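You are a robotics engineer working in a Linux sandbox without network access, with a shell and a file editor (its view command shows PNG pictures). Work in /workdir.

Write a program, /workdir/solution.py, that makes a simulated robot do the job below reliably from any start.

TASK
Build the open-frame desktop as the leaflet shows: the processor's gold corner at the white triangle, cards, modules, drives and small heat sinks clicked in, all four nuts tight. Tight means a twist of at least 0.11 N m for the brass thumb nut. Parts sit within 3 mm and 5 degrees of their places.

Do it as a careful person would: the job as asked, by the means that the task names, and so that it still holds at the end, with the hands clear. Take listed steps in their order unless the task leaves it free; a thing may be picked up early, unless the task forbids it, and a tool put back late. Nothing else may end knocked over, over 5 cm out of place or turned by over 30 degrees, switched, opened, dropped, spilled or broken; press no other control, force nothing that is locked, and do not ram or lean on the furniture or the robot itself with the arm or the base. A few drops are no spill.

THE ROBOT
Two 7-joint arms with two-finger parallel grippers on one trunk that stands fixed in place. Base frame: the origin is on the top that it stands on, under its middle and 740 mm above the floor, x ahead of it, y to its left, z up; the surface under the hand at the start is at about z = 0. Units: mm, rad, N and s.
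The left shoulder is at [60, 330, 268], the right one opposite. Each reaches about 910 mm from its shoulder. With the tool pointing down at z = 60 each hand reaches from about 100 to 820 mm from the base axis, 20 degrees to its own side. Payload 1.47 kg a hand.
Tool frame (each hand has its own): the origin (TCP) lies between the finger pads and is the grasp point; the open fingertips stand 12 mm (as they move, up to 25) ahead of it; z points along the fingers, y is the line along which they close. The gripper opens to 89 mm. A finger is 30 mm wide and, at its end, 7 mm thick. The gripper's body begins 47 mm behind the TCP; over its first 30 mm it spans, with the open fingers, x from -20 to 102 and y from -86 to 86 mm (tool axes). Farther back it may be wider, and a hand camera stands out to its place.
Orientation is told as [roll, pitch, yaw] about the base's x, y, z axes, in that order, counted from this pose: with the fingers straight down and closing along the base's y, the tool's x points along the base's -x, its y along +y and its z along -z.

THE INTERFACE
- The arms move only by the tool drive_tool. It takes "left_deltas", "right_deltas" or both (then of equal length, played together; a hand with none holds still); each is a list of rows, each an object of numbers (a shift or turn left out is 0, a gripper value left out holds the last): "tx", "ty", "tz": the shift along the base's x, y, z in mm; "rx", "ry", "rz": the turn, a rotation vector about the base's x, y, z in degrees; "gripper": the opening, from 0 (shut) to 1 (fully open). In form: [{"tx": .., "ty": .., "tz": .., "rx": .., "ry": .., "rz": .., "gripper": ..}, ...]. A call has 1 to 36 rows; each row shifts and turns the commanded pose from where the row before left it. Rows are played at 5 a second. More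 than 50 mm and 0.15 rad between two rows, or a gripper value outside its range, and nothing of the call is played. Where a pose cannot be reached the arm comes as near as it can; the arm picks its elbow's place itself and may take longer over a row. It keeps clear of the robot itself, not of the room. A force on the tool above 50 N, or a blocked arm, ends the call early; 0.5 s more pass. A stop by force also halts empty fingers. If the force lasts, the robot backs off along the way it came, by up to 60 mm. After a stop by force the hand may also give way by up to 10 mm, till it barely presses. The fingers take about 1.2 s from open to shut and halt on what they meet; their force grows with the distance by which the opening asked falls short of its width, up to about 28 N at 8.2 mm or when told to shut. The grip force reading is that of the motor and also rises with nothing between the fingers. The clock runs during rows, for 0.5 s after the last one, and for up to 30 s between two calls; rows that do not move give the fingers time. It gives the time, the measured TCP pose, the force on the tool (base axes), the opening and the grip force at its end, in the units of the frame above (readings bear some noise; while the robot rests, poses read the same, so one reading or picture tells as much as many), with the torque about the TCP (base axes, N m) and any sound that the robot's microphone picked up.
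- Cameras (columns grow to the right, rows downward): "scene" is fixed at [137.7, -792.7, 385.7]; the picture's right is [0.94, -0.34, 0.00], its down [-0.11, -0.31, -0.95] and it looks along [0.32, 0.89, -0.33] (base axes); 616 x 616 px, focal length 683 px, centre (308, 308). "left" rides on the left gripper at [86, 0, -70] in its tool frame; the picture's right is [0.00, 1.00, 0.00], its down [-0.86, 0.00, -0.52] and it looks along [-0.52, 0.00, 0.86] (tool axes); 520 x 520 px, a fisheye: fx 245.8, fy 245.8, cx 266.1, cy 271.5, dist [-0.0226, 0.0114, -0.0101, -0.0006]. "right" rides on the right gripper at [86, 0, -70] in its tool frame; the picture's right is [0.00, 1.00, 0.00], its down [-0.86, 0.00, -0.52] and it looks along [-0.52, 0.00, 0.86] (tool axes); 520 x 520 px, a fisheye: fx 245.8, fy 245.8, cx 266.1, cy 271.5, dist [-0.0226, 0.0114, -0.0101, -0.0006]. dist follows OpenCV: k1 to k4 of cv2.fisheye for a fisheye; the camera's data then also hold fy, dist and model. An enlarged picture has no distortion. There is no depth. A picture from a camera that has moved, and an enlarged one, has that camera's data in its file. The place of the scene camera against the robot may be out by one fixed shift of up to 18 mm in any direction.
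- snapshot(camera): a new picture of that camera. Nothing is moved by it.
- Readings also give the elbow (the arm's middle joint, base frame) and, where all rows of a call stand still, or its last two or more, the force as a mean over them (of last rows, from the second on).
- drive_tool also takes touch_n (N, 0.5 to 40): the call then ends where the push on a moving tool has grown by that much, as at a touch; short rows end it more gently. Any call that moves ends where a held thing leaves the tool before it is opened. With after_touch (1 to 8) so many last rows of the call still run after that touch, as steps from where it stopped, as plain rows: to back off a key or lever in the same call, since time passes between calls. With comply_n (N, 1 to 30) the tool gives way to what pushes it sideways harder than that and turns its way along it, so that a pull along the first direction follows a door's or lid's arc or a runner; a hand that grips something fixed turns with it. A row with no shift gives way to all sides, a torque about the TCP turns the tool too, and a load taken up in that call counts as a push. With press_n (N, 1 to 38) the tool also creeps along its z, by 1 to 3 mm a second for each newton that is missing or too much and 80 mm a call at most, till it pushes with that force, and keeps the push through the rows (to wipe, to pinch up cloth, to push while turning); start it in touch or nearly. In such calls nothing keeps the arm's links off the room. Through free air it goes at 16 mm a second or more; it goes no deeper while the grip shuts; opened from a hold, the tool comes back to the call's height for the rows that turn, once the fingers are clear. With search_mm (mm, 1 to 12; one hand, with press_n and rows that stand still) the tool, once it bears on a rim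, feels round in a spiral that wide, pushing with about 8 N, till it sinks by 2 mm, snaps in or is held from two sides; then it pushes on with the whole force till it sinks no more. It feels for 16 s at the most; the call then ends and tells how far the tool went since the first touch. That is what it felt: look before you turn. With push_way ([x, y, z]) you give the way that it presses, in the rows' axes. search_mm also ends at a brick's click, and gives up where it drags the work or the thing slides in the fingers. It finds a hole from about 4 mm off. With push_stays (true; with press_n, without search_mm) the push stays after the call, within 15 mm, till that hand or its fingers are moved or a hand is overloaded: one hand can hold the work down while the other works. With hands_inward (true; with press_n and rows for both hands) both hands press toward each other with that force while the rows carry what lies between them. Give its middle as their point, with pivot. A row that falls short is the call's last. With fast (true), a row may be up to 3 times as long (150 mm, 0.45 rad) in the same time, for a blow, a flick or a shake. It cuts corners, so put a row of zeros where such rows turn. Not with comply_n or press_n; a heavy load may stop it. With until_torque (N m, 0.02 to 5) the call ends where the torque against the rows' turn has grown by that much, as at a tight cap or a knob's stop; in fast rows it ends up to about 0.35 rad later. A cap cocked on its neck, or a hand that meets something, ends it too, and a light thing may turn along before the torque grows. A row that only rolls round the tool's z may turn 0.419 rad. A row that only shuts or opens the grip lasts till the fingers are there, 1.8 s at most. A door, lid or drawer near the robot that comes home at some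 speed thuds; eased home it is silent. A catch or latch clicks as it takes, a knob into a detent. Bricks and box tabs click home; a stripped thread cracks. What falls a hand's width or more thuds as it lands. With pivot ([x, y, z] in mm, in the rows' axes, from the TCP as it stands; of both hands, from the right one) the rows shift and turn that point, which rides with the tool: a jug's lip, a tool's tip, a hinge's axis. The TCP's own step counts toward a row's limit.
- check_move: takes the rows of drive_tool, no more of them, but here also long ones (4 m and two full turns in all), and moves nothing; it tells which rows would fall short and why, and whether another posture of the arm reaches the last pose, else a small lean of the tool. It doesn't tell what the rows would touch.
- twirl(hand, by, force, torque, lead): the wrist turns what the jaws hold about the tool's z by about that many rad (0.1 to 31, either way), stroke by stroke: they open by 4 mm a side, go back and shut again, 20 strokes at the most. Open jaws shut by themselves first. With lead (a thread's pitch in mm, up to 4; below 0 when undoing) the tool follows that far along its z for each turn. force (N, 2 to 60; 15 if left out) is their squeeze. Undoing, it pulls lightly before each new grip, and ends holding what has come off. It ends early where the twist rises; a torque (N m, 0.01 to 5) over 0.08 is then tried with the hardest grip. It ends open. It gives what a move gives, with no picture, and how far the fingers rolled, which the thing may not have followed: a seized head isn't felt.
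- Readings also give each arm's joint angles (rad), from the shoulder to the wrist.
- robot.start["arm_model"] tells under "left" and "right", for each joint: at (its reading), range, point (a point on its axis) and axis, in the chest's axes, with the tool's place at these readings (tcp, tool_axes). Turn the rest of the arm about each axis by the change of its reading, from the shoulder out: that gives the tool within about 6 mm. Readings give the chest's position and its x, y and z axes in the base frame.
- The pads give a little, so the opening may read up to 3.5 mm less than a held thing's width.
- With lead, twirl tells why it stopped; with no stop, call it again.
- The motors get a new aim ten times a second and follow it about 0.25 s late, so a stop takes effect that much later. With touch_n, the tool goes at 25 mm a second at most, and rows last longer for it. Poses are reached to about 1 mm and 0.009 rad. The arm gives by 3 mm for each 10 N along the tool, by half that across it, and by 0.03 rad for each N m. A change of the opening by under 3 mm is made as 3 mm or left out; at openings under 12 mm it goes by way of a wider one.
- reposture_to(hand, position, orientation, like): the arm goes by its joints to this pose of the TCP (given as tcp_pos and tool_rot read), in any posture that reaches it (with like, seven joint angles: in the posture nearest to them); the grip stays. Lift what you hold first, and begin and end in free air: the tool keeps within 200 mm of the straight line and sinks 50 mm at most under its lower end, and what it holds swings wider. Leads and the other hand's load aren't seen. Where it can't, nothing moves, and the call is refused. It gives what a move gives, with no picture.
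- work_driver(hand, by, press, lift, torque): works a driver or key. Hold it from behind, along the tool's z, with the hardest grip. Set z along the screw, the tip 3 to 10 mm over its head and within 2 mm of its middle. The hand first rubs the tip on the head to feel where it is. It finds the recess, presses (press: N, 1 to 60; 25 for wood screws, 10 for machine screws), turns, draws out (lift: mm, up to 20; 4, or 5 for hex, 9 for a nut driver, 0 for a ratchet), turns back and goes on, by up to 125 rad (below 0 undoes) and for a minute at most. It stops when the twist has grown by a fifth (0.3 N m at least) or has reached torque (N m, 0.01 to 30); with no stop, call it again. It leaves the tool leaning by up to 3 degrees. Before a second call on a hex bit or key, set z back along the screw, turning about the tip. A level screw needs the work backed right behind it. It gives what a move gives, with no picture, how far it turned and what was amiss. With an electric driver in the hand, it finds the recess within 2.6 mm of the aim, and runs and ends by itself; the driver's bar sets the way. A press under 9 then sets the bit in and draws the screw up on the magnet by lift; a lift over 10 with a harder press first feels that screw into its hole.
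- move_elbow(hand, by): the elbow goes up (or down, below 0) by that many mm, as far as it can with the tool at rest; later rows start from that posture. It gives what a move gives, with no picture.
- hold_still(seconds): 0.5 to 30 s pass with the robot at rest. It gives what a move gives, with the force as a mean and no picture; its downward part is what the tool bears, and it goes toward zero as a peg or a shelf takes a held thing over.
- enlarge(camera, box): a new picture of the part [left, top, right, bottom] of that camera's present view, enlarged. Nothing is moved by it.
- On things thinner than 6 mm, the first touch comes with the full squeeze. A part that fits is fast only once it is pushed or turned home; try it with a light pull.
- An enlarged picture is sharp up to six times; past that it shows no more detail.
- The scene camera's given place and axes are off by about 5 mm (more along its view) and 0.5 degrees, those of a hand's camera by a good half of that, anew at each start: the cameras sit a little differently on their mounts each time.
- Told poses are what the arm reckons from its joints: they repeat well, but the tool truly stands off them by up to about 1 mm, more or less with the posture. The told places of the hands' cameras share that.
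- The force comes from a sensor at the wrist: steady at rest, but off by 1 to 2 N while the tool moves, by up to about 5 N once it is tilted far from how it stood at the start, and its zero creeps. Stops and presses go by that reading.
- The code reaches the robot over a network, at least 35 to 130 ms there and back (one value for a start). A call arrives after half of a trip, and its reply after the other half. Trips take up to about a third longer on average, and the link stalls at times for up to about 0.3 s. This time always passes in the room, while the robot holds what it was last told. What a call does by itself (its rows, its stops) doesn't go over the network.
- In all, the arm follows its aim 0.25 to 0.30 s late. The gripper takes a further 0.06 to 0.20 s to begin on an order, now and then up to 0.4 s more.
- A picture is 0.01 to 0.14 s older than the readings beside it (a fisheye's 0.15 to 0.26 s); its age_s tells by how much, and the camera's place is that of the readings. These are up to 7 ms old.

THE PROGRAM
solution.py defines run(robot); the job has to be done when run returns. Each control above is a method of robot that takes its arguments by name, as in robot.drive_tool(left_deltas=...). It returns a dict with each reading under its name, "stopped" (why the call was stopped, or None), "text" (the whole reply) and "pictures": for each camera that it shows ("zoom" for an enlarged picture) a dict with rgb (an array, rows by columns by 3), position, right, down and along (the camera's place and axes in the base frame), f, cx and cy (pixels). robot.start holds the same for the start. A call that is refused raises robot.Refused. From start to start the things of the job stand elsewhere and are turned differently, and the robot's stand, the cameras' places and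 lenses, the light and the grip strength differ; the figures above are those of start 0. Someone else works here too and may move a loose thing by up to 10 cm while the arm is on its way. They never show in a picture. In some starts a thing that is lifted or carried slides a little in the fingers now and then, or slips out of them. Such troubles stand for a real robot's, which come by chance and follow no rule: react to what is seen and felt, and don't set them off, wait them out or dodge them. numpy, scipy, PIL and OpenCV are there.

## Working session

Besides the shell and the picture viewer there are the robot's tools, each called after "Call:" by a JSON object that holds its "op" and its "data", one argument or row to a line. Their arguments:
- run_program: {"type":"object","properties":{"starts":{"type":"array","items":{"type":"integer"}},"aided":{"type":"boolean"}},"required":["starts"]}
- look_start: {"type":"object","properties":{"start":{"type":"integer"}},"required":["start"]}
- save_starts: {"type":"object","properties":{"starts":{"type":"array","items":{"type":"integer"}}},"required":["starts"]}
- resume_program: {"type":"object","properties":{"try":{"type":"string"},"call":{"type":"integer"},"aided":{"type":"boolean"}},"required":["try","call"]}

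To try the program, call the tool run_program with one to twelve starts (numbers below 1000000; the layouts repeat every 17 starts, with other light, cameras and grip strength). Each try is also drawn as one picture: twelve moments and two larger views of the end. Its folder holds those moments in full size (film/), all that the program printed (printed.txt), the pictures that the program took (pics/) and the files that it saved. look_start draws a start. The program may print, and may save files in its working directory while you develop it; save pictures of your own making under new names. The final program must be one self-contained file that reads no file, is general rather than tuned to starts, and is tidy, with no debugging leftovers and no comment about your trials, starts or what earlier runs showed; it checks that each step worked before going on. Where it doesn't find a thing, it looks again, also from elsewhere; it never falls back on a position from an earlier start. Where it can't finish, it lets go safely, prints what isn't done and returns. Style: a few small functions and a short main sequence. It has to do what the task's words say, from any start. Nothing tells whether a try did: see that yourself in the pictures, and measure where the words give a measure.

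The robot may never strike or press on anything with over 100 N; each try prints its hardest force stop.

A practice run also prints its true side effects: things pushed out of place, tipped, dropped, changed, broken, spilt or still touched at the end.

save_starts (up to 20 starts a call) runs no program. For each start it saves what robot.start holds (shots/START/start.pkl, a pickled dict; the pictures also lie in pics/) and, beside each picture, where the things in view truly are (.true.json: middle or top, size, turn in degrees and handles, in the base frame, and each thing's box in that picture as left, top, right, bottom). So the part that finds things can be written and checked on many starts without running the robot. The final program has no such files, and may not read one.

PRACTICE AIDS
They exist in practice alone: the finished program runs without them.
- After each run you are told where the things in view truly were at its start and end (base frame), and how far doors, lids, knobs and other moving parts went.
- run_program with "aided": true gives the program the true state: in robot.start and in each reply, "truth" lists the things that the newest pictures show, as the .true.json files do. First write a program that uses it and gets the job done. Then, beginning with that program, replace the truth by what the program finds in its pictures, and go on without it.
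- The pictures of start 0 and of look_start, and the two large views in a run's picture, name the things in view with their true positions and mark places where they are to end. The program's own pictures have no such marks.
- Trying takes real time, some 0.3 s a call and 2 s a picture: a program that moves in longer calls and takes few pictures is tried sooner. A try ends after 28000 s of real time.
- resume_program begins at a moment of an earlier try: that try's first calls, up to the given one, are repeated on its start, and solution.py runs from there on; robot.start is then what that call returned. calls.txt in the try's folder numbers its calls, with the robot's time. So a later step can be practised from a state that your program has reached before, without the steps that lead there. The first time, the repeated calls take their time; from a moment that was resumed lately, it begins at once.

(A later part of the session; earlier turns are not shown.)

View /workdir/v/a.png

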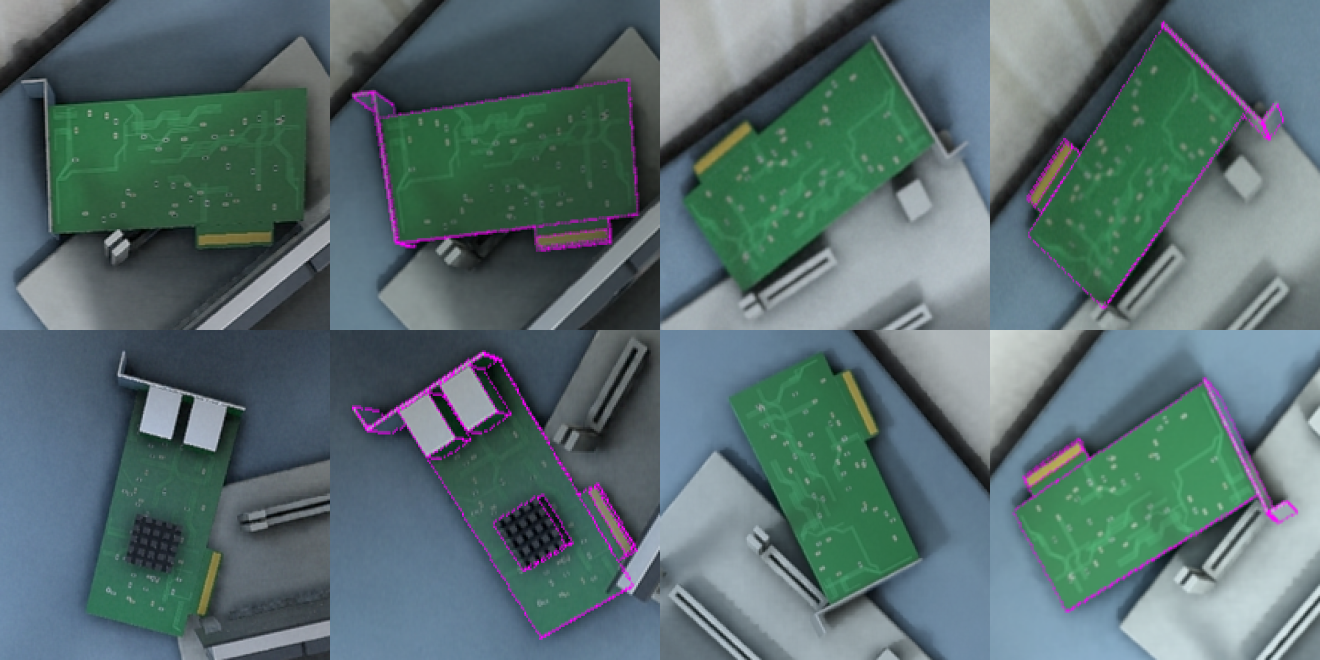

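```bash
cd /workdir && ls && wc -l src/*.py && cat build.py && cat devlog.py
```

```text
G.pkl
G_COOLER.pkl
G_DRIVE.pkl
G_FAN.pkl
G_FLASH.pkl
G_GRAPHICS.pkl
G_MEMORY.pkl
G_NETWORK.pkl
G_POWER.pkl
G_PROCESSOR.pkl
G_REGULATOR_SINK.pkl
__pycache__
ba.py
ba0.0.pkl
ba0.5.pkl
build.py
core.py
data
dev.py
dev.txt
devlog.py
ed.py
exp.py
exp_all.py
kin0.py
lg.py
lib0.py
mounts.pkl
o1.txt
o2.txt
off.py
ov.py
pc.py
pics
runs
shots
solution.py
src
src_018
start0
t.py
t1.py
t2.py
t3.py
t4.py
t5.py
t6.py
t7.py
t8.py
tab.py
util.py
v
  152 src/a_geometry.py
  103 src/b_shapes.py
  411 src/c_vision.py
  114 src/d_arm.py
  189 src/e_robot.py
  101 src/f_models.py
  196 src/g_parts.py
   54 src/h_bench.py
  138 src/i_find.py
   97 src/j_plan.py
  247 src/k_work.py
   24 src/l_main.py
 1826 total
import glob,sys,re
def text(f):
    s=open(f).read()
    s=re.sub(r'^#[<>].*\n','',s,flags=re.M)
    return re.sub(r'\bP\((-?[\d.]+)\)',lambda m:'%g'%(round(float(m.group(1)),1)+0),s).strip('\n')
core='\n\n\n'.join(text(f) for f in sorted(glob.glob('/workdir/src/[a-z]_*.py')))+'\n'
open('/workdir/core.py','w').write(core)
if len(sys.argv)>1:
    open('/workdir/solution.py','w').write(core+''.join('\n\n'+open(f).read() for f in sys.argv[1:] if f!='final'))
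"""logging wrappers used only while developing"""
import pickle,time,sys,os,functools,numpy as np,cv2
sys.path.insert(0,'/workdir')
LOG=open('dev.txt','w'); N=[0]; T0=time.time(); TRUTH={}; ROBOT=[None]; FITS=[]; JOINTS=False
def log(*a): print(*a,file=LOG,flush=True)
def r(x,n=1): return (np.round(np.asarray(x,float),n)+0).tolist()
class Spy:
    def __init__(s,robot): pickle.dump(robot.start,open('start.pkl','wb')); s._r=robot; s.start=robot.start; s.Refused=robot.Refused; s.last=None
    def __getattr__(s,name):
        f=getattr(s._r,name)
        def g(**k):
            N[0]+=1
            try: rep=f(**k)
            except s.Refused as e: log(N[0],name,'REFUSED',e); raise
            for t in rep.get('truth') or []: TRUTH.setdefault(t['name'],[]).append((N[0],t))
            if name not in('enlarge','snapshot'):
                s.last=rep; opts={a:b for a,b in k.items() if not a.endswith('_deltas') and a not in('like','position','orientation')}
                side=k.get('hand') or ('left' if 'left_deltas' in k else 'right' if 'right_deltas' in k else None)
                rows=k.get(str(side)+'_deltas'); d=''
                if rows: d='%dx'%len(rows)+str({a:round(b*(1 if a=='gripper' else len(rows)),2) for a,b in rows[0].items() if abs(b)>.004 or a=='gripper'})
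                extra={a:b for a,b in rep.items() if b and 'joints allow' not in a and not a.startswith(('left','right','chest','stopped in','hardest')) and a not in('text','pictures','time','truth','stops so far','head pan, tilt')}
                if 'stopped' in extra: extra['stopped']=extra['stopped'].split(':',1)[-1][:55]
                if side: log(' ',N[0],'t%.0f'%rep['time'],name[:5],side[0],d.replace("'",''),str(opts).replace("'",''),'->',r(rep[side+'_tcp_pos']),'F',r(rep[side+'_contact_force']),'g',rep[side+'_finger_gap'],extra or '',*(['J',r(rep[side+'_joint angles'],2),'E',r(rep[side+'_elbow'],0)] if name=='twirl' or 'blocked' in str(rep['stopped']) or JOINTS else []))
                if name=='twirl' or 'search_mm' in k or (rep.get('heard') and rep['heard']!='snap'): log('     TEXT',' | '.join(l for l in rep['text'].split('\n') if not l.startswith(('left_','right_','chest','time')))[:600])
            return rep
        return g
def near(name,p):
    c=[t['centre'] for n,t in TRUTH.get(name,TRUTH.get('brass '+name,[]))[-12:]]
    return r(min((p-np.array(x) for x in c),key=np.linalg.norm)) if c else ''
def install(G):
    fit0=G['fit']; depth=[0]
    def wrap(name,show=None):
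        f=G[name]
        @functools.wraps(f)
        def g(*a,**k):
            t0=time.time(); depth[0]+=1
            try: out=f(*a,**k)
            except G['Trouble'] as e: log(name,'TROUBLE',e); raise
            finally: depth[0]-=1
            if show: log(name,show(a,k,out),'(%.1fs)'%(time.time()-t0))
            return out
        G[name]=g
    wrap('search',lambda a,k,o:'%s r%d q%.2f at %s up %s err %s'%(a[1].name,a[4],o[1],r(G['placed'](o[0],a[1].shape.middle)),r(o[0][2,:3],2),near(a[1].name,G['placed'](o[0],a[1].shape.middle))))
    wrap('calibrate',lambda a,k,o:'%s q%.2f %s'%(a[1].side,o,r(G['step_between'](np.eye(4),a[1].mount)*[1,1,1,1e3,1e3,1e3])))
    wrap('choose',lambda a,k,o:'%s %s %s'%(a[1].name,o[0].side,[(r(g.widths[0]),r(g.tools[0,:3,3],0),r(g.tools[0,:3,2],2),r(g.costs[0])) for g in o[1]]))
    for n in('locate','meeting','take','offer','lay_down'): wrap(n)
    wrap('press_home',lambda a,k,o:'PRESSED %s'%o); wrap('screw_down',lambda a,k,o:'SCREWED %s from %.1f'%(o,a[1]))
    m0=G['measure']
    def measure(thing,view,spread,wide,others,axes=np.eye(4),stretch=0.):
        shape,guess=thing.shape,thing.place; out=m0(thing,view,spread,wide,others,axes,stretch); who=sys._getframe(1).f_code.co_name
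        c=G['pose'](shape.middle); d=G['step_between'](guess@c,out[0]@c); R=axes[:3,:3]; v=view
        log('  fit',who,'#%d'%N[0],'q%.2f'%out[1],'d',r(d[:3]@R,2),r(d[3:]@R*57.3),'f%d'%v.lens['f'],'err',near(thing.name,(out[0]@c)[:3,3]))
        os.makedirs('ov',exist_ok=True)
        im=(255*(v.rgb/255)**.7).astype(np.uint8); p=G['placed'](out[0],shape.edges[0]); p=p[v.sees(p,[(shape,out[0])]+list(others))]
        u=np.rint(v.pixels(p)).astype(int); im[u[:,1],u[:,0]]=im[u[:,1]+1,u[:,0]]=im[u[:,1],u[:,0]+1]=(255,0,255); cv2.imwrite('ov/%04d_%s.jpg'%(N[0],who),im[:,:,::-1])
        pickle.dump(dict(solids=shape.solids,guess=guess,out=out,spread=spread,axes=axes,others=[(s.solids,p) for s,p in others],views=[pack(v)]),open('ov/%04d_%s.pkl'%(N[0],who),'wb'))
        return out
    G['measure']=measure
def install_work(G):
    i0,h0,s0,f0=G['install'],G['height_above'],G['survey'],G['find_parts']
    def install(bench,part):
        k=bench.parts.index(part); log('=====',k,part.name); save_state(bench,k); i0(bench,part)
        log('RESULT',part.done); failed=not part.done; part.done=True
        if failed:
            print('FAILED',part.name)
            for a in bench.arms:
                if a.held: a.lose(); a.open_to(89)
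    def height_above(bench,part,seat):
        d=G['step_between'](bench.frame.place@seat,part.place); log('HEIGHT',sys._getframe(1).f_code.co_name[:4],r(d[:3]@bench.frame.place[:3,:3],1)); return h0(bench,part,seat)
    def survey(bench): s0(bench); save_state(bench,'survey'); log('walls',bench.back,bench.left)
    def find_parts(bench,views): save_views(views,'views.pkl'); f0(bench,views)
    def say(*a): log('SAY',*a); print(*a)
    G.update(install=install,height_above=height_above,survey=survey,find_parts=find_parts,print=say)
def save_state(b,tag):
    things=[b.frame,b.leaflet,*b.racks,*b.parts]; bases=things+list(b.arms)
    pickle.dump(dict(n=N[0],walls=(b.back,b.left),unknown=(b.unknown.poses,b.unknown.half,b.unknown.radius),arms=[(a.mount,a.tint,a.aim,a.first_view.lens) for a in b.arms],
      things=[(t.name,t.local,bases.index(t.base) if t.base else None,(getattr(t,'done',False),getattr(t,'strayed',False))) for t in things]),open('state_%s.pkl'%tag,'wb')); log('STATE',tag,'call',N[0],'real %.0f'%(time.time()-T0))
def load_state(G,b,path):
    s=pickle.load(open(path,'rb')); things=[b.frame,b.leaflet,*b.racks,*b.parts]; bases=things+list(b.arms); N[0]=s['n']
    b.set_walls(*s['walls']); b.unknown=G['Boxes'](*s['unknown'])
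    for a,(m,g,aim,_) in zip(b.arms,s['arms']): a.mount[:]=m; a.aim=aim
    for t,(n,l,k,done) in zip(things,s['things']): t.local=l; t.base=None if k is None else bases[k]; t.done,t.strayed=done
def resume(G,robot,run,tag):
    s=int(run.split('start')[1]); st=pickle.load(open(f'/workdir/shots/{s%17}/start.pkl','rb')) if not os.path.exists(f'/workdir/runs/{run}/start.pkl') else pickle.load(open(f'/workdir/runs/{run}/start.pkl','rb'))
    now=robot.start; robot.start=st; b=G['Bench'](robot); pickle.dump(st,open('start.pkl','wb'))
    rep=robot._r.hold_still(seconds=0.5) 
    for a in b.arms: a.read(rep)
    log('resumed',[r(a.joints,2) for a in b.arms])
    load_state(G,b,f'/workdir/runs/{run}/state_{tag}.pkl'); N[0]+=1
    return b
def pack(v): return dict(jpg=cv2.imencode('.png',v.rgb)[1],lens=v.lens,told=v.told,mount=v.mount.copy(),gains=v.gains,riders=[(s.solids,p) for s,p in v.riders])
def save_views(views,name): pickle.dump([pack(v) for v in views],open(name,'wb'))
```

```bash
cd /workdir && cat src/a_geometry.py src/b_shapes.py
```

```text
"""Builds the open-frame desktop with two arms, their hand cameras and a box model of every part.

Units are mm, rad and N. Poses are 4 x 4 matrices, often stacked; "a_in_b" is the pose of a in the axes of b.
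"""
import contextlib
import copy
import itertools
from dataclasses import dataclass, field
from functools import cached_property, lru_cache

import cv2
import numpy as np
from scipy.spatial import ConvexHull
from scipy.spatial.transform import Rotation

RNG = np.random.default_rng(0)
X, Y, Z = np.eye(3)
DEG = np.pi / 180


class Trouble(Exception):
    """A step that did not work."""


class Refusal(Trouble):
    """A call that the robot did not take."""


# ---------------------------------------------------------------- geometry

def unit(v):
    return v / np.maximum(np.linalg.norm(v, axis=-1, keepdims=True), 1e-9)


def pose(shift=(0, 0, 0), turn=(0, 0, 0)):
    """Pose from a shift and a rotation vector."""
    shift, turn = np.broadcast_arrays(np.asarray(shift, float), np.asarray(turn, float))
    out = np.zeros(shift.shape[:-1] + (4, 4))
    out[..., :3, :3] = Rotation.from_rotvec(turn.reshape(-1, 3).copy()).as_matrix().reshape(shift.shape + (3,))
    out[..., :3, 3], out[..., 3, 3] = shift, 1
    return out


def pose_of_axes(origin, x, y, z):
    return np.vstack([np.column_stack([x, y, z, origin]), [0, 0, 0, 1]]).astype(float)


def inv(poses):
    return np.linalg.inv(poses)


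def turn_of(poses):
    return Rotation.from_matrix(poses[..., :3, :3].reshape(-1, 3, 3)).as_rotvec().reshape(poses.shape[:-2] + (3,))


def turned(poses, vectors):
    return vectors @ np.swapaxes(poses[..., :3, :3], -1, -2)


def placed(poses, points):
    return turned(poses, points) + (poses[..., None, :3, 3] if np.ndim(points) > 1 else poses[..., :3, 3])


def nudged(poses, steps):
    """Poses shifted along and turned about the outer axes, each about its own origin."""
    out = pose(turn=steps[..., 3:]) @ poses
    out[..., :3, 3] = poses[..., :3, 3] + steps[..., :3]
    return out


def step_between(start, goal):
    """The step by which nudged takes start to goal."""
    return np.concatenate([goal[..., :3, 3] - start[..., :3, 3], turn_of(goal @ inv(start))], -1)


def ring(middle, radius, count=8):
    angles = np.arange(count) * 2 * np.pi / count
    return middle + radius * np.c_[np.cos(angles), np.sin(angles), 0 * angles]


def turns_about(axis, count):
    return pose(turn=np.arange(count)[:, None] * 2 * np.pi / count * axis)


def raised(poses, height):
    return pose(height * Z) @ poses


def backed(tools, distance):
    return tools @ pose(-distance * Z)


@dataclass
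class Boxes:
    """Rounded boxes: the poses of their middles (..., n, 4, 4), half sizes (n, 3) and rounding radii (n)."""
    poses: np.ndarray
    half: np.ndarray
    radius: np.ndarray

    @staticmethod
    def of(rows):
        """From rows of x0, x1, y0, y1, z0, z1 and, if wanted, a radius that is added all round."""
        rows = np.array([tuple(row) + (0,) * (7 - len(row)) for row in rows], float).reshape(-1, 7)
        low, high = rows[:, 0:6:2], rows[:, 1:6:2]
        return Boxes(pose((low + high) / 2), np.abs(high - low) / 2, rows[:, 6])

    def at(self, poses):
        return Boxes(poses[..., None, :, :] @ self.poses, self.half, self.radius)

    def __add__(self, other):
        stack = np.broadcast_shapes(self.poses.shape[:-3], other.poses.shape[:-3])
        poses = [np.broadcast_to(b.poses, stack + b.poses.shape[-3:]) for b in (self, other)]
        return Boxes(np.concatenate(poses, -3), np.vstack([self.half, other.half]), np.r_[self.radius, other.radius])

    def __getitem__(self, which):
        return Boxes(self.poses[..., which, :, :], self.half[which], self.radius[which])

    def extent(self):
        return np.einsum("...nij,nj->...ni", np.abs(self.poses[..., :3, :3]), self.half) + self.radius[:, None]

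    def clearance(self, other, limit=30.0):
        """The least gap to the other boxes, up to limit, for each set in the stack; below 0 they overlap."""
        stack = np.broadcast_shapes(self.poses.shape[:-3], other.poses.shape[:-3])
        count = int(np.prod(stack))
        a, b, a_extent, b_extent = (np.broadcast_to(v, stack + v.shape[-n:]).reshape((count,) + v.shape[-n:]) for v, n in
                                    ((self.poses, 3), (other.poses, 3), (self.extent() + limit, 2), (other.extent(), 2)))
        (a_low, a_high), (b_low, b_high) = ((p[..., :3, 3] - e, p[..., :3, 3] + e) for p, e in ((a, a_extent), (b, b_extent)))
        gaps = np.full(count, float(limit))
        for first in range(0, count if len(self.half) else 0, 200):
            some = slice(first, first + 200)
            s, j = np.nonzero(((b_low[some] < a_high[some].max(1)[:, None]) & (b_high[some] > a_low[some].min(1)[:, None])).all(2))
            s += first
            pairs, i = np.nonzero(((b_low[s, j, None] < a_high[s]) & (b_high[s, j, None] > a_low[s])).all(2))
            s, j = s[pairs], j[pairs]
            np.minimum.at(gaps, s, box_gap(a[s, i], self.half[i], b[s, j], other.half[j]) - self.radius[i] - other.radius[j])
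        return gaps.reshape(stack)


def box_gap(a, a_half, b, b_half):
    """The widest gap between paired boxes along their separating axes."""
    b_axes = np.swapaxes(b[:, :3, :3], 1, 2) @ a[:, :3, :3]
    offset = np.einsum("ni,nij->nj", b[:, :3, 3] - a[:, :3, 3], a[:, :3, :3])
    a_axes = np.broadcast_to(np.eye(3), b_axes.shape)
    near_b = offset
    for _ in range(2):
        near_a = np.clip(near_b, -a_half, a_half)
        along_b = np.clip(np.einsum("nij,nj->ni", b_axes, near_a - offset), -b_half, b_half)
        near_b = offset + np.einsum("ni,nij->nj", along_b, b_axes)
    crossed = np.cross(a_axes[:, :, None], b_axes[:, None]).reshape(-1, 9, 3)
    axes = unit(np.concatenate([a_axes, b_axes, crossed, (near_b - near_a)[:, None]], 1) + 1e-7)
    reach = np.abs(axes) @ a_half[..., None] + np.abs(axes @ np.swapaxes(b_axes, 1, 2)) @ b_half[..., None]
    return (np.abs(axes @ offset[..., None]) - reach)[..., 0].max(1, initial=-np.inf)
# ---------------------------------------------------------------- shapes

# Colours as they show beside the table's blue: red, green, blue, then how far hue and brightness may differ.
COLOURS = {"table": (95, 122, 150, 0.06, 0.4), "grey": (128, 138, 144, 0.07, 0.42), "black": (24, 29, 34, 0.08, 0.45),
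           "white": (180, 185, 186, 0.08, 0.42), "dark": (48, 56, 64, 0.07, 0.5), "green": (34, 86, 54, 0.17, 0.42),
           "gold": (180, 155, 50, 0.22, 0.5), "brass": (112, 90, 30, 0.24, 0.5), "yellow": (100, 95, 26, 0.22, 0.5),
           "red": (145, 32, 29, 0.3, 0.5), "blue": (24, 64, 140, 0.2, 0.5), "orange": (215, 130, 48, 0.2, 0.45),
           "teal": (42, 160, 165, 0.2, 0.45), "purple": (125, 70, 178, 0.18, 0.45), "steel": (85, 95, 104, 0.08, 0.9),
           "ochre": (118, 102, 42, 0.26, 0.55), "any": (110, 120, 125, 0.6, 1.0)}
PALETTE = np.array(list(COLOURS.values()))


def prism(colour, outline, low, high, axis=2):
    """A convex outline drawn out along an axis: its colour and its two rings of corners."""
    return colour, np.array([np.roll(np.c_[outline, np.full(len(outline), h)], axis + 1, 1) for h in (low, high)], float)


def box(colour, x0, x1, y0, y1, z0, z1):
    return prism(colour, [(x0, y0), (x1, y0), (x1, y1), (x0, y1)], z0, z1)


def block(colour, x, y, x_size, y_size, z0, z1):
    return box(colour, x - x_size / 2, x + x_size / 2, y - y_size / 2, y + y_size / 2, z0, z1)


def rod(colour, u, v, radius, low, high, axis=2):
    return prism(colour, ring((u, v, 0), 1.01 * radius, 16)[:, :2], low, high, axis)


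def moved(solids, place):
    return [(colour, placed(place, rings)) for colour, rings in solids]


def bounds(solids):
    """Boxes round the solids, but for mere markings."""
    return Boxes.of(np.c_[rings.min((0, 1)), rings.max((0, 1))].ravel() for _, rings in solids
                    if np.ptp(rings, axis=(0, 1)).min() > 0.6)


class Shape:
    """Convex solids, with points spread over their edges and faces."""

    def __init__(self, solids):
        self.solids = solids
        self.corners = np.vstack([rings.reshape(-1, 3) for _, rings in solids])
        self.low, self.high = self.corners.min(0), self.corners.max(0)
        self.middle, self.radius = (self.low + self.high) / 2, np.linalg.norm(self.high - self.low) / 2
        self.faces, self.first_faces, colours = [], [], []
        for colour, (low, high) in solids:
            self.first_faces.append(len(self.faces))
            self.faces += [low, high] + list(np.stack([low, np.roll(low, 1, 0), np.roll(high, 1, 0), high], 1))
            colours += [list(COLOURS).index(colour)] * (len(low) + 2)
        self.colours = np.array(colours)
        self.owners = np.searchsorted(self.first_faces, np.arange(len(colours)), "right") - 1
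        normals = unit(np.array([np.cross(face[1] - face[0], face[2] - face[0]) for face in self.faces]))
        middles = np.array([face.mean(0) for face in self.faces])
        outward = middles - np.array([rings.mean((0, 1)) for _, rings in solids])[self.owners]
        self.normals = normals * np.sign((normals * outward).sum(1))[:, None]
        self.offsets = (self.normals * middles).sum(1)

    def depth_inside(self, points):
        return -np.maximum.reduceat(points @ self.normals.T - self.offsets, self.first_faces, 1).min(1)

    @cached_property
    def edges(self):
        """Points on the edges, and the edges' directions."""
        ends = np.concatenate([np.stack(pair, 1) for _, (low, high) in self.solids for pair in
                               ((low, np.roll(low, 1, 0)), (high, np.roll(high, 1, 0)), (low, high))])
        shares = np.concatenate([np.repeat((1, 1, 4 / max(4, len(low))), len(low)) for _, (low, _) in self.solids])
        lengths = np.linalg.norm(ends[:, 1] - ends[:, 0], axis=1) * shares
        marks = np.arange(0.3, lengths.sum(), max(np.sqrt(self.radius) / 6, lengths.sum() / 6000))
        which = np.searchsorted(np.cumsum(lengths), marks)
        along = unit(ends[which, 1] - ends[which, 0])
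        points = ends[which, 1] - along * ((np.cumsum(lengths)[which] - marks) / shares[which])[:, None]
        free = self.depth_inside(points) < 0.02
        return points[free], along[free]

    @cached_property
    def skin(self):
        """Points spread evenly over the open surface, and the faces that they lie on."""
        fans = [(k, face[0], face[i], face[i + 1]) for k, face in enumerate(self.faces) for i in range(1, len(face) - 1)]
        faces, a, b, c = (np.array(column) for column in zip(*fans))
        areas = np.linalg.norm(np.cross(b - a, c - a), axis=1)
        which = RNG.choice(len(fans), 2500, p=areas / areas.sum())
        points = (RNG.dirichlet((1, 1, 1), len(which))[..., None] * np.stack([a, b, c], 1)[which]).sum(1)
        free = np.all([self.depth_inside(points + lift * self.normals[faces[which]]) < 0 for lift in (0.3, 2.5)], 0)
        return points[free], faces[which][free]

    def cast(self, origin, rays):
        """How far rays from the origin go till they meet the shape, and the faces that they meet."""
        depths, faces = np.full(len(rays), np.inf), np.zeros(len(rays), int)
        slabs = (np.array([self.low, self.high])[:, None] - origin) / (rays + 1e-12)
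        near = np.flatnonzero(slabs.min(0).max(1) <= slabs.max(0).min(1) + 0.01)
        if len(near):
            rates = self.normals.astype(np.float32) @ rays[near].T.astype(np.float32) + np.float32(1e-12)
            steps = (self.offsets - self.normals @ origin).astype(np.float32)[:, None] / rates
            entries = np.where(rates < 0, steps, np.float32(-1))
            entry = np.maximum.reduceat(entries, self.first_faces)
            leave = np.minimum.reduceat(np.where(rates > 0, steps, np.float32(1e9)), self.first_faces)
            entry[(entry > leave) | (entry < 0)] = np.inf
            depths[near] = entry.min(0)
            faces[near] = ((entries == entry.min(0)) & (self.owners[:, None] == entry.argmin(0))).argmax(0)
        return depths, faces
```

```bash
cd /workdir && cat src/c_vision.py
```

```text
# ---------------------------------------------------------------- pictures

CAMERA_IN_TOOL = pose((86, 0, -70), -31.1 * DEG * Y) @ pose(turn=np.pi / 2 * Z)
STEPS = np.arange(-14, 15)  # where a picture is read across an expected edge


def pixels_of(lens, points):
    """Where points, given in a camera's axes, show in its picture."""
    if "dist" in lens:
        off_axis = np.linalg.norm(points[..., :2], axis=-1, keepdims=True)
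        angle = np.arctan2(off_axis, points[..., 2:])
        flat = unit(points[..., :2]) * angle * np.polyval(np.r_[lens["dist"][::-1], 1], angle ** 2)
    else:
        flat = points[..., :2] / np.maximum(points[..., 2:], 1e-3)
    return flat * lens["f"] + [lens["cx"] - 0.5, lens["cy"] - 0.5]


def tones(rgb):
    """Two measures of hue and one of brightness."""
    red, green, blue = np.moveaxis(np.log(np.maximum(rgb, 0) + 18), -1, 0)
    return np.stack([red - green, blue - green, (red + green + blue) / 3], -1)


def likeness(rgb, colours):
    """How like the palette's colours the given ones are, from 0 to 1."""
    seen, palette = tones(rgb), PALETTE[colours]
    offset = seen - tones(palette[..., :3] * (rgb.sum(-1) / palette[..., :3].sum(-1))[..., None])
    offset[..., 2] = seen[..., 2] - tones(palette[..., :3])[..., 2]
    return np.exp(-((offset / palette[..., [3, 3, 4]]) ** 2).sum(-1) / 2)


def table_gains(rgb, slack):
    """The gains of red, green and blue that bring the table, where it shows, to its colour."""
    small = cv2.resize(rgb.astype(np.float32), (52, 52), interpolation=cv2.INTER_AREA).reshape(-1, 3)
    off_hue = np.linalg.norm((tones(small) - tones(PALETTE[0, :3]))[:, :2], axis=1)
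    table = small[(off_hue < slack) & (small.min(1) > 35) & (small.max(1) < 250)]
    return 1.1 * PALETTE[0, :3] / np.median(table[table[:, 1] >= np.median(table[:, 1])], 0) if len(table) > 200 else np.ones(3)


def tint_of(rgb):
    """The gains that take a camera's colour cast out, from a picture that shows much of the table."""
    tint = np.ones(3)
    for slack in (0.14, 0.1, 0.07):
        tint = tint * table_gains(rgb * tint, slack)
    return tint / tint[1]


class View:
    """A picture with the pose of its camera and the things that ride with it."""

    def __init__(self, picture, mount, tint, riders):
        self.rgb, self.mount, self.riders = picture["rgb"], mount, riders
        self.lens = {key: picture[key] for key in ("f", "cx", "cy", "dist") if key in picture}
        told = pose_of_axes(*(picture[key] for key in ("position", "right", "down", "along")))
        self.told = pose(told[:3, 3], turn_of(told))
        self.gains = tint * table_gains(self.rgb * tint, 0.08)[1]

    @property
    def camera(self):
        return self.told @ self.mount

    def pixels(self, points):
        return pixels_of(self.lens, placed(inv(self.camera), points))

    def shows(self, points, border=3):
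        pixels = self.pixels(points)
        return ((pixels > border) & (pixels < len(self.rgb) - 1 - border)).all(-1)

    def rays(self, pixels):
        flat = (pixels - [self.lens["cx"] - 0.5, self.lens["cy"] - 0.5]) / self.lens["f"]
        if "dist" in self.lens:
            angles = np.linspace(0, 1.5, 100)
            bent = angles * np.polyval(np.r_[self.lens["dist"][::-1], 1], angles ** 2)
            flat = unit(flat) * np.tan(np.interp(np.linalg.norm(flat, axis=1, keepdims=True), bent, angles))
        return turned(self.camera, unit(np.c_[flat, np.ones(len(flat))]))

    def colours(self, pixels, blur=0.7):
        """The balanced colours at a table of pixels."""
        image = cv2.GaussianBlur(self.rgb.astype(np.float32), (0, 0), blur)
        pixels = pixels.astype(np.float32)
        return cv2.remap(image, pixels[..., 0], pixels[..., 1], cv2.INTER_LINEAR, borderMode=cv2.BORDER_REPLICATE) * self.gains

    def hits(self, rays, things):
        """The depth, colour and normal of what the rays meet first among (shape, pose) pairs."""
        depths, colours, normals = np.full(len(rays), 1e4), np.full(len(rays), -1), np.zeros((len(rays), 3))
        for shape, place in list(things) + self.riders:
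            depth, faces = shape.cast(placed(inv(place), self.camera[:3, 3]), rays @ place[:3, :3])
            nearer = depth < depths
            depths[nearer], colours[nearer] = depth[nearer], shape.colours[faces[nearer]]
            normals[nearer] = turned(place, shape.normals[faces[nearer]])
        return depths, colours, normals

    def sees(self, points, things):
        seen = self.shows(points)
        sight = points[seen] - self.camera[:3, 3]
        seen[seen] = self.hits(unit(sight), things)[0] > np.linalg.norm(sight, axis=1) - 0.3
        return seen


@dataclass
class Trace:
    """Points on the edges that a view should show, and the edges that its picture has across each of them."""
    points: np.ndarray
    across: np.ndarray  # in pixels per step
    weights: np.ndarray
    places: np.ndarray  # in steps
    strengths: np.ndarray


def trace(view, shape, place, others, grain, limit):
    """Reads the picture across the shape's edges, in steps of about grain mm."""
    things = [(shape, place)] + others
    points, along = placed(place, shape.edges[0]), turned(place, shape.edges[1])
    chosen = RNG.permutation(np.flatnonzero(view.shows(points)))[:3 * limit]
    chosen = chosen[view.sees(points[chosen], things)]
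    points, along = points[chosen], along[chosen]
    pixels = view.pixels(points)
    tangents = view.pixels(points + 0.01 * along) - pixels
    scale = view.lens["f"] / np.linalg.norm(placed(place, shape.middle) - view.camera[:3, 3])
    weights = np.minimum(1, np.linalg.norm(tangents, axis=1) * 100 / scale)
    tangents = unit(tangents)
    across = tangents[:, ::-1] * [1, -1]
    (depth_a, colour_a, normal_a), (depth_b, colour_b, normal_b) = (
        view.hits(view.rays(pixels + side * across), things) for side in (-0.8, 0.8))
    crease, jump = (normal_a * normal_b).sum(1) < 0.8, np.abs(depth_a - depth_b) > 4
    weights *= np.where(colour_a != colour_b, 1, 0.4 * (crease | jump))
    kept = np.flatnonzero(weights > 0.1)[:limit]
    if len(kept) == 0:
        return None
    step = max(0.6, grain * scale)
    line = pixels[kept, None] + step * STEPS[:, None] * across[kept, None]
    rgb = view.colours(np.vstack([line + 1.5 * step * k * tangents[kept, None] for k in (-1, 0, 1)]), 0.8 * step)
    rgb = rgb.reshape(3, len(kept), -1, 3).mean(0)
    slope = np.linalg.norm(np.gradient(rgb, axis=1), axis=2)
    before, here, after = slope[:, 1:-3], slope[:, 2:-2], slope[:, 3:-1]
    places = STEPS[2:-2] + np.clip((after - before) / (2 * np.maximum(2 * here - before - after, 1e-6)), -0.5, 0.5)
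    contrast = np.linalg.norm(rgb[:, 4:] - rgb[:, :-4], axis=2) / (25 + (rgb[:, 4:] + rgb[:, :-4]).mean(2) / 2)
    strengths = (here >= before) * (here > after) * contrast ** 2 / (contrast ** 2 + 0.2 ** 2)
    for colour, side in ((colour_a[kept, None], rgb[:, :-4]), (colour_b[kept, None], rgb[:, 4:])):
        strengths *= np.where(colour < 0, 1, 0.45 + 0.55 * likeness(side, colour) ** 0.25)
    lighter = tones(PALETTE[colour_b, :3])[:, 2] - tones(PALETTE[colour_a, :3])[:, 2]
    marking = (~crease & ~jump & (np.abs(lighter) > 0.45))[kept, None]
    strengths[marking & (lighter[kept, None] * (rgb[:, 4:] - rgb[:, :-4]).sum(2) < 0)] *= 0.2
    return Trace(points[kept], across[kept] / step, weights[kept], places, strengths)


def align(rates, traces, offset, tries):
    """The change, in standard deviations, that lays the traces' points on edges; and the share that then lies on one."""
    weights, places, strengths = (np.concatenate([getattr(t, key) for t in traces]) for key in ("weights", "places", "strengths"))
    change = np.zeros(rates.shape[1])
    nearness = strengths @ np.exp(-np.subtract.outer(STEPS[2:-2], STEPS) ** 2 / 3) / (1 + strengths.sum(1, keepdims=True) / 8)
    reach = np.minimum(1, 5 / np.sqrt((rates ** 2).mean(0) + 1e-9))
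    for width in (1, 0.5, 0.3, 0.15) if tries else ():
        changes = change + width * reach * RNG.normal(size=(tries, len(change))) * (np.arange(tries) > 0)[:, None]
        steps = np.clip(np.rint(changes @ rates.T), STEPS[0], STEPS[-1]).astype(int) - STEPS[0]
        scores = nearness[np.arange(len(weights)), steps] @ weights / weights.sum()
        change = changes[np.argmax(scores - 0.002 * ((changes + offset) ** 2).sum(1))]
    for width in (2, 1.6, 1.3, 1.1, 1, 1, 1, 1):
        pull = strengths * np.exp(-((places - (rates @ change)[:, None]) / width) ** 2 / 2)
        trust = weights * pull.sum(1) / (pull.sum(1) + 0.25) * min(1, 100 / weights.sum())
        aims = (pull * places).sum(1) / (pull.sum(1) + 1e-9)
        change = np.linalg.solve(rates.T * trust @ rates + np.eye(len(change)), rates.T @ (trust * aims) - offset)
    return change, weights @ np.minimum(1, 1.6 * pull.sum(1)) / weights.sum()


def colour_match(shape, place, views, others):
    """The share of the shape's visible surface that has its colour in the views."""
    points, faces = (values[:500] for values in shape.skin)
    points, match, total = placed(place, points), 0, 1e-9
    for view in views:
        seen = view.sees(points, [(shape, place)] + others)
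        if seen.any():
            facing = np.abs((turned(place, shape.normals[faces[seen]]) * unit(points[seen] - view.camera[:3, 3])).sum(1))
            match += facing @ likeness(view.colours(view.pixels(points[seen])[None])[0], shape.colours[faces[seen]]) ** 0.25
            total += facing.sum()
    return match / total


def fit(shape, guess, views, spread, others=(), axes=np.eye(4), mount_spread=np.zeros(6), finest=0.0, stretch=0.0):
    """Lays the shape's edges on those in the views. Gives its pose and how well it fits, from 0 to 1.

    spread tells how far the guess may be out, along and about the given axes, and stretch how far its size may be, as a share.
    Each view may be a little out too; with a mount_spread the mount that the views share is corrected in place.
    """
    others, basis = list(others), np.kron(np.eye(2), axes[:3, :3]) * spread
    centred, mount = guess @ pose(shape.middle), views[0].mount.copy()
    slack = 0.0015 if len(views) > 1 else 0
    views = [copy.copy(view) for view in views]
    told = [view.told for view in views]
    zooms = [stretch * placed(inv(view.camera), centred[:3, 3]) for view in views]

    def arranged(state):
        if np.any(mount_spread):
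            views[0].mount[:] = mount @ nudged(np.eye(4), state[6:12] * mount_spread)
        for view, was, zoom, slip in zip(views, told, zooms, state[12:].reshape(-1, 3)):
            view.told = was @ pose(slip[2] * zoom, np.r_[slip[:2] * slack, 0])
        return nudged(centred, basis @ state[:6]) @ pose(-shape.middle)

    state, support = np.zeros(12 + 3 * len(views)), 0
    grain = (np.max(spread[:3]) + np.max(spread[3:]) * shape.radius / 2 + np.max(mount_spread)) / 6
    pixel = min(np.linalg.norm(centred[:3, 3] - view.camera[:3, 3]) / view.lens["f"] for view in views)
    finest = max(finest, 0.6 * pixel, 0.12)
    grains = np.geomspace(max(grain, finest), finest, 2 + int(np.log2(max(grain / finest, 1))))
    for grain in grains:
        place, traces, rates = arranged(state), [], []
        for k, view in enumerate(views):
            found = trace(view, shape, place, others, grain, 250 if grain > finest else 700)
            if found is not None:
                local = placed(inv(view.camera), found.points)
                slopes = np.stack([pixels_of(view.lens, local + 0.01 * axis) - pixels_of(view.lens, local) for axis in np.eye(3)], 1)
                slopes = 100 * (slopes * found.across[:, None]).sum(2)
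                outer, of_camera = turned(view.camera, slopes), -np.c_[slopes, np.cross(local, slopes)]
                rate = np.zeros((len(local), len(state)))
                rate[:, :6] = np.c_[outer, np.cross(found.points - placed(place, shape.middle), outer)] @ basis
                rate[:, 6:12] = of_camera * mount_spread
                rate[:, 12 + 3 * k:15 + 3 * k] = np.c_[of_camera[:, 3:5] * slack, of_camera[:, :3] @ zooms[k]]
                traces.append(found)
                rates.append(rate)
        if sum(found.weights.sum() for found in traces) < 8:
            return guess, 0.0
        change, support = align(np.vstack(rates), traces, state, 300 if grain > finest else 0)
        state += change
    place = arranged(state)
    return place, support * colour_match(shape, place, views, others)


def refit(fitted, guess, spread, wide, rivals=()):
    """A fit within spread of the guess, unless one within wide of it, or of a rival guess, is far better."""
    near = best = fitted(guess, spread)
    for starts, gain in (([guess], 1.3), (rivals, 1.7)):
        if len(starts):
            far = fitted(best_of(fitted(start, wide) for start in starts)[0], spread)
            best = best_of([best, far]) if far[1] > gain * max(near[1], 0.12) + 0.03 else best
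    return best


def clue_maps(view, shape, known, under):
    """Half-size maps of how much each pixel speaks for the ground, for each of the shape's colours and, last, for an edge."""
    rgb = cv2.pyrDown(view.rgb).astype(np.float32) * view.gains
    grid = np.stack(np.meshgrid(*[np.arange(2.5, len(view.rgb), 6)] * 2), -1)
    rays = view.rays(grid.reshape(-1, 2))
    (depth, taken, _), (ground_depth, ground, _) = view.hits(rays, known), view.hits(rays, under)
    taken, ground = (cv2.resize(layer.reshape(grid.shape[:2]).astype(np.uint8), rgb.shape[:2], interpolation=cv2.INTER_NEAREST)
                     for layer in ((taken >= 0) & (depth <= ground_depth), ground.clip(0)))
    slope = np.linalg.norm(np.concatenate(np.gradient(np.log(rgb + 40), axis=(0, 1)), 2), axis=2)
    bare = np.maximum(likeness(rgb, 0), likeness(rgb, ground)) ** 0.4 / (1 + (cv2.blur(slope, (3, 3)) / 0.12) ** 4)
    maps = np.zeros((len(PALETTE) + 1,) + rgb.shape[:2], np.float32)
    for colour in set(shape.colours):
        like = likeness(rgb, colour) ** 0.5
        maps[colour] = np.clip(np.log((like + 0.02) / (like.mean() + 0.05)), -1.5, 1.5) + 0.5 - bare
        maps[colour][cv2.dilate(np.uint8(ground == colour), np.ones((3, 3))) > 0] *= 0.3
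    maps[0] = bare - 0.8
    edges = slope ** 2 / (slope ** 2 + 0.15 ** 2)
    maps[-1] = cv2.GaussianBlur(edges, (0, 0), 1) - 0.5 * cv2.GaussianBlur(edges, (0, 0), 6)
    taken[[0, -1]] = taken[:, [0, -1]] = 1
    maps[:, taken > 0] = 0
    return maps


def clue_points(shape, rest):
    """Points on the faces that show in a rest, on the ground round it and on the edges; their normals, and their maps."""
    def open_above(points):
        above = placed(inv(rest), 1e4 * Z)
        return shape.cast(above, unit(points - above))[0] > np.linalg.norm(points - above, axis=1) - 1

    (points, faces), edges = shape.skin, RNG.permutation(shape.edges[0])[:400]
    odds = open_above(points + 2 * shape.normals[faces]) * (0.25 + turned(rest, shape.normals[faces])[:, 2].clip(0))
    odds /= np.sqrt(np.bincount(shape.colours[faces], odds) + 1)[shape.colours[faces]]
    shown, edges = RNG.choice(len(faces), 110, p=odds / odds.sum()), edges[open_above(edges)][:60]
    corners, outward = placed(rest, shape.corners), ring(0, 1, 32)
    sides = ConvexHull(corners[:, :2] - corners[:, :2].mean(0)).equations
    rates = outward[:, :2] @ sides[:, :2].T / (6 - sides[:, 2])
    halo = np.r_[corners[:, :2].mean(0), corners[:, 2].min()] + outward / rates.max(1)[:, None]
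    facing = unit(np.c_[sides[rates.argmax(1), :2], np.full(32, 0.2)])
    return (np.vstack([points[shown], placed(inv(rest), halo), edges]).astype(np.float32),
            np.vstack([shape.normals[faces[shown]], turned(inv(rest), facing)]),
            np.r_[shape.colours[faces[shown]], np.zeros(32, int), np.full(len(edges), -1)])


def clue_scores(shape, points, normals, layers, places, views, maps):
    """A quick, rough measure of how well the shape fits the views at each of many places."""
    scores, counts = np.zeros(len(places)), np.zeros(len(places))
    for view, layer_maps in zip(views, maps):
        shown = view.shows(placed(places, shape.middle), 20)
        in_camera = (inv(view.camera) @ places[shown]).astype(np.float32)
        pixels = np.clip(pixels_of(view.lens, placed(in_camera, points)) / 2 + 0.5, 0, layer_maps.shape[1] - 1).astype(int)
        clues = layer_maps[layers, pixels[..., 1], pixels[..., 0]]
        sight = np.einsum("nji,nj->ni", in_camera[:, :3, :3], unit(in_camera[:, :3, 3]))
        facing = np.maximum(0, -sight @ normals.T)
        for group, weight in ((np.flatnonzero(layers > 0), 1), (np.flatnonzero(layers == 0), 2)):
            scores[shown] += weight * (clues[:, group] * facing[:, group]).sum(1) / (facing[:, group].sum(1) + len(group) / 40)
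        scores[shown] += 3 * clues[:, layers < 0].mean(1)
        counts += shown
    return scores / (counts + 0.1)


def likely_spots(shape, layers, views, maps, height, around, radius, count):
    """Many spots near around, most of them where the views show the shape's colours and edges at the height for that spot."""
    shares = np.r_[np.bincount(layers[layers > 0], minlength=len(PALETTE)) / (layers > 0).sum(), 2]
    spots = RNG.uniform(-radius, radius, (5 * count, 2)) + around[:2]
    spots, odds = np.c_[spots, height(spots)], np.full(len(spots), 1e-6)
    for view, layer_maps in zip(views, maps):
        size = 1 + shape.radius * view.lens["f"] / view.camera[2, 3] / 6
        likely = cv2.GaussianBlur(np.maximum(np.tensordot(shares, np.maximum(layer_maps, -0.3), 1), 0), (0, 0), size)
        shown = view.shows(spots)
        columns, rows = (view.pixels(spots[shown]) / 2).astype(int).T
        odds[shown] = np.maximum(odds[shown], likely[rows, columns] ** 2)
    return spots[RNG.choice(len(spots), count, p=odds / odds.sum()), :2]


def relief_of(things, around, radius):
    """A function that gives the height of the things over points near around."""
    steps, eye = np.arange(-radius, radius, 3.0), np.r_[around[:2], 1e5]
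    sight = np.stack(np.meshgrid(steps, steps, -eye[2], indexing="ij"), -1).reshape(-1, 3)
    depths = np.min([shape.cast(placed(inv(place), eye), unit(sight) @ place[:3, :3])[0] for shape, place in things], 0)
    heights = np.maximum(0, np.linalg.norm(sight, axis=1) - depths).reshape(len(steps), -1)

    def relief(points):
        cells = np.clip((points[..., :2] - around[:2] + radius) / 3 + 0.5, 0, len(steps) - 1).astype(int)
        return heights[cells[..., 0], cells[..., 1]]
    return relief


def flat(points):
    return np.zeros(points.shape[:-1])


class Hunt:
    """The search for a shape near around. The known things hide what lies behind them; it may lie on those under it."""

    def __init__(self, shape, views, around, radius, known=(), under=(), relief=flat, credit=lambda places: 1):
        self.shape, self.views, self.around, self.radius, self.others = shape, views, around, radius, [*known, *under]
        self.relief, self.credit = relief, credit
        self.maps = [clue_maps(view, shape, known, under) for view in views]
        hull = shape.corners[ConvexHull(shape.corners).vertices]
        self.feet = hull if relief is flat else np.vstack([hull, shape.skin[0][:50]])

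    def hopes(self, rest, lean=0.0, floors=(0, 0), spin=np.pi):
        """Rough (place, score) pairs for the shape lying about in a rest, between floors above the relief."""
        shape, count = self.shape, int(np.clip(100 * self.radius, 9000, 24000))
        points, normals, layers = clue_points(shape, rest)
        middle = points[layers != 0].mean(0)

        def places_of(states):
            places = pose(states[:, :3] * [1, 1, 0], states[:, 3:] * [1, 1, 0]) @ pose(turn=states[:, 3:] * Z) @ rest @ pose(-middle)
            feet = placed(places, self.feet)
            places[:, 2, 3] += np.maximum((self.relief(feet) - feet[..., 2]).max(1) + np.clip(states[:, 2], *floors), -feet[..., 2].min(1))
            return places

        height = np.mean(floors) - turned(rest, self.feet - middle)[:, 2].min()
        states = np.c_[likely_spots(shape, layers, self.views, self.maps, lambda spots: self.relief(spots) + height, self.around, self.radius, count),
                       RNG.uniform((floors[0], -lean / 2, -lean / 2, -spin), (floors[1], lean / 2, lean / 2, spin), (count, 4))]
        jitter = np.array([shape.radius / 8, shape.radius / 8, np.ptp(floors) / 2, *[min(lean / 2, 0.3)] * 2, spin / 16])
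        for keep in (80, 50, 30, 20, 14, 10, 7):
            scores = clue_scores(shape, points, normals, layers, places_of(states), self.views, self.maps)
            best = peaks(states, scores, max(shape.radius / 3, self.radius / 40), 2 * keep)
            scores = scores[best] + self.credit(places_of(states[best])) - 1
            order = np.argsort(-scores)[:keep]
            scores, best = scores[order], states[best[order]]
            states = np.repeat(best, 50, 0)
            states += jitter * RNG.normal(size=states.shape) * RNG.random((len(states), 1)) * (np.arange(len(states)) % 50 > 0)[:, None]
            jitter *= 0.75
        return list(zip(places_of(best), scores))

    def fitted(self, place, spread):
        """The fit from a place. Its quality counts less where little of the shape would show."""
        views = showing(self.views, placed(place, self.shape.middle))
        place, quality = fit(self.shape, place, views, np.array(spread), self.others, finest=0.35)
        shown = np.mean([view.sees(placed(place, self.shape.skin[0][:100]), self.others).mean() for view in views])
        return place, quality * self.credit(place) * min(1, shown / 0.6)

    def finds(self, rest, lean=0.0, floors=(0, 0), spin=np.pi, count=7):
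        """(Pose, quality) pairs for the shape lying about in a rest, the best first."""
        spread = np.array([2.5, 2.5, 0.3 + np.ptp(floors) / 4, *[0.003 + min(lean / 3, 0.12)] * 2, 0.06])
        finds = [self.fitted(place, spread) for place, _ in self.hopes(rest, lean, floors, spin)[:count]]
        for wider in (5, 3, 4, 2):
            finds.append(self.fitted(best_of(finds)[0], spread * [wider, wider, 1, 1, 1, wider ** 0.5]))
        return sorted(finds, key=lambda found: -found[1])


def peaks(states, scores, apart, count):
    """The best states that differ in place or turn."""
    best, scores = [], scores.copy()
    while len(best) < count and scores.max() > -99:
        best.append(scores.argmax())
        offsets = states - states[best[-1]]
        scores[(np.hypot(*offsets.T[:2]) < apart) & (np.cos(offsets[:, 5]) > 0.85)] = -99
    return np.array(best)


def best_of(finds):
    return max(finds, key=lambda found: found[1])


def showing(views, point):
    """The few views that show a point best."""
    ranked = sorted(views, key=lambda view: np.abs(view.pixels(point) - len(view.rgb) / 2).max())
    return ranked[:1] + [view for view in ranked[1:3] if view.shows(point, 20)]


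def table_edge(views, axis, start):
    """How far beyond start the table's blue reaches along the base's x or y."""
    along, across = np.meshgrid(np.arange(start, 860.0), np.arange(250, 680, 5) if axis else np.arange(-350, 650, 8))
    points = np.stack([across, along, 0 * along] if axis else [along, across, 0 * along], -1)
    blue = np.zeros(along.shape, bool)
    for view in views:
        rgb = view.colours(view.pixels(points))
        blue |= view.shows(points) & (likeness(rgb * 122 / (rgb[..., 1:2] + 1), 0) > 0.05) & (rgb[..., 2] > 50)
    share = np.convolve(blue.mean(0), np.ones(5) / 5, "same")
    drop = share[:-45] - np.lib.stride_tricks.sliding_window_view(share[6:], 40).max(1)
    return along[0, np.argmax(drop) + 3]
```

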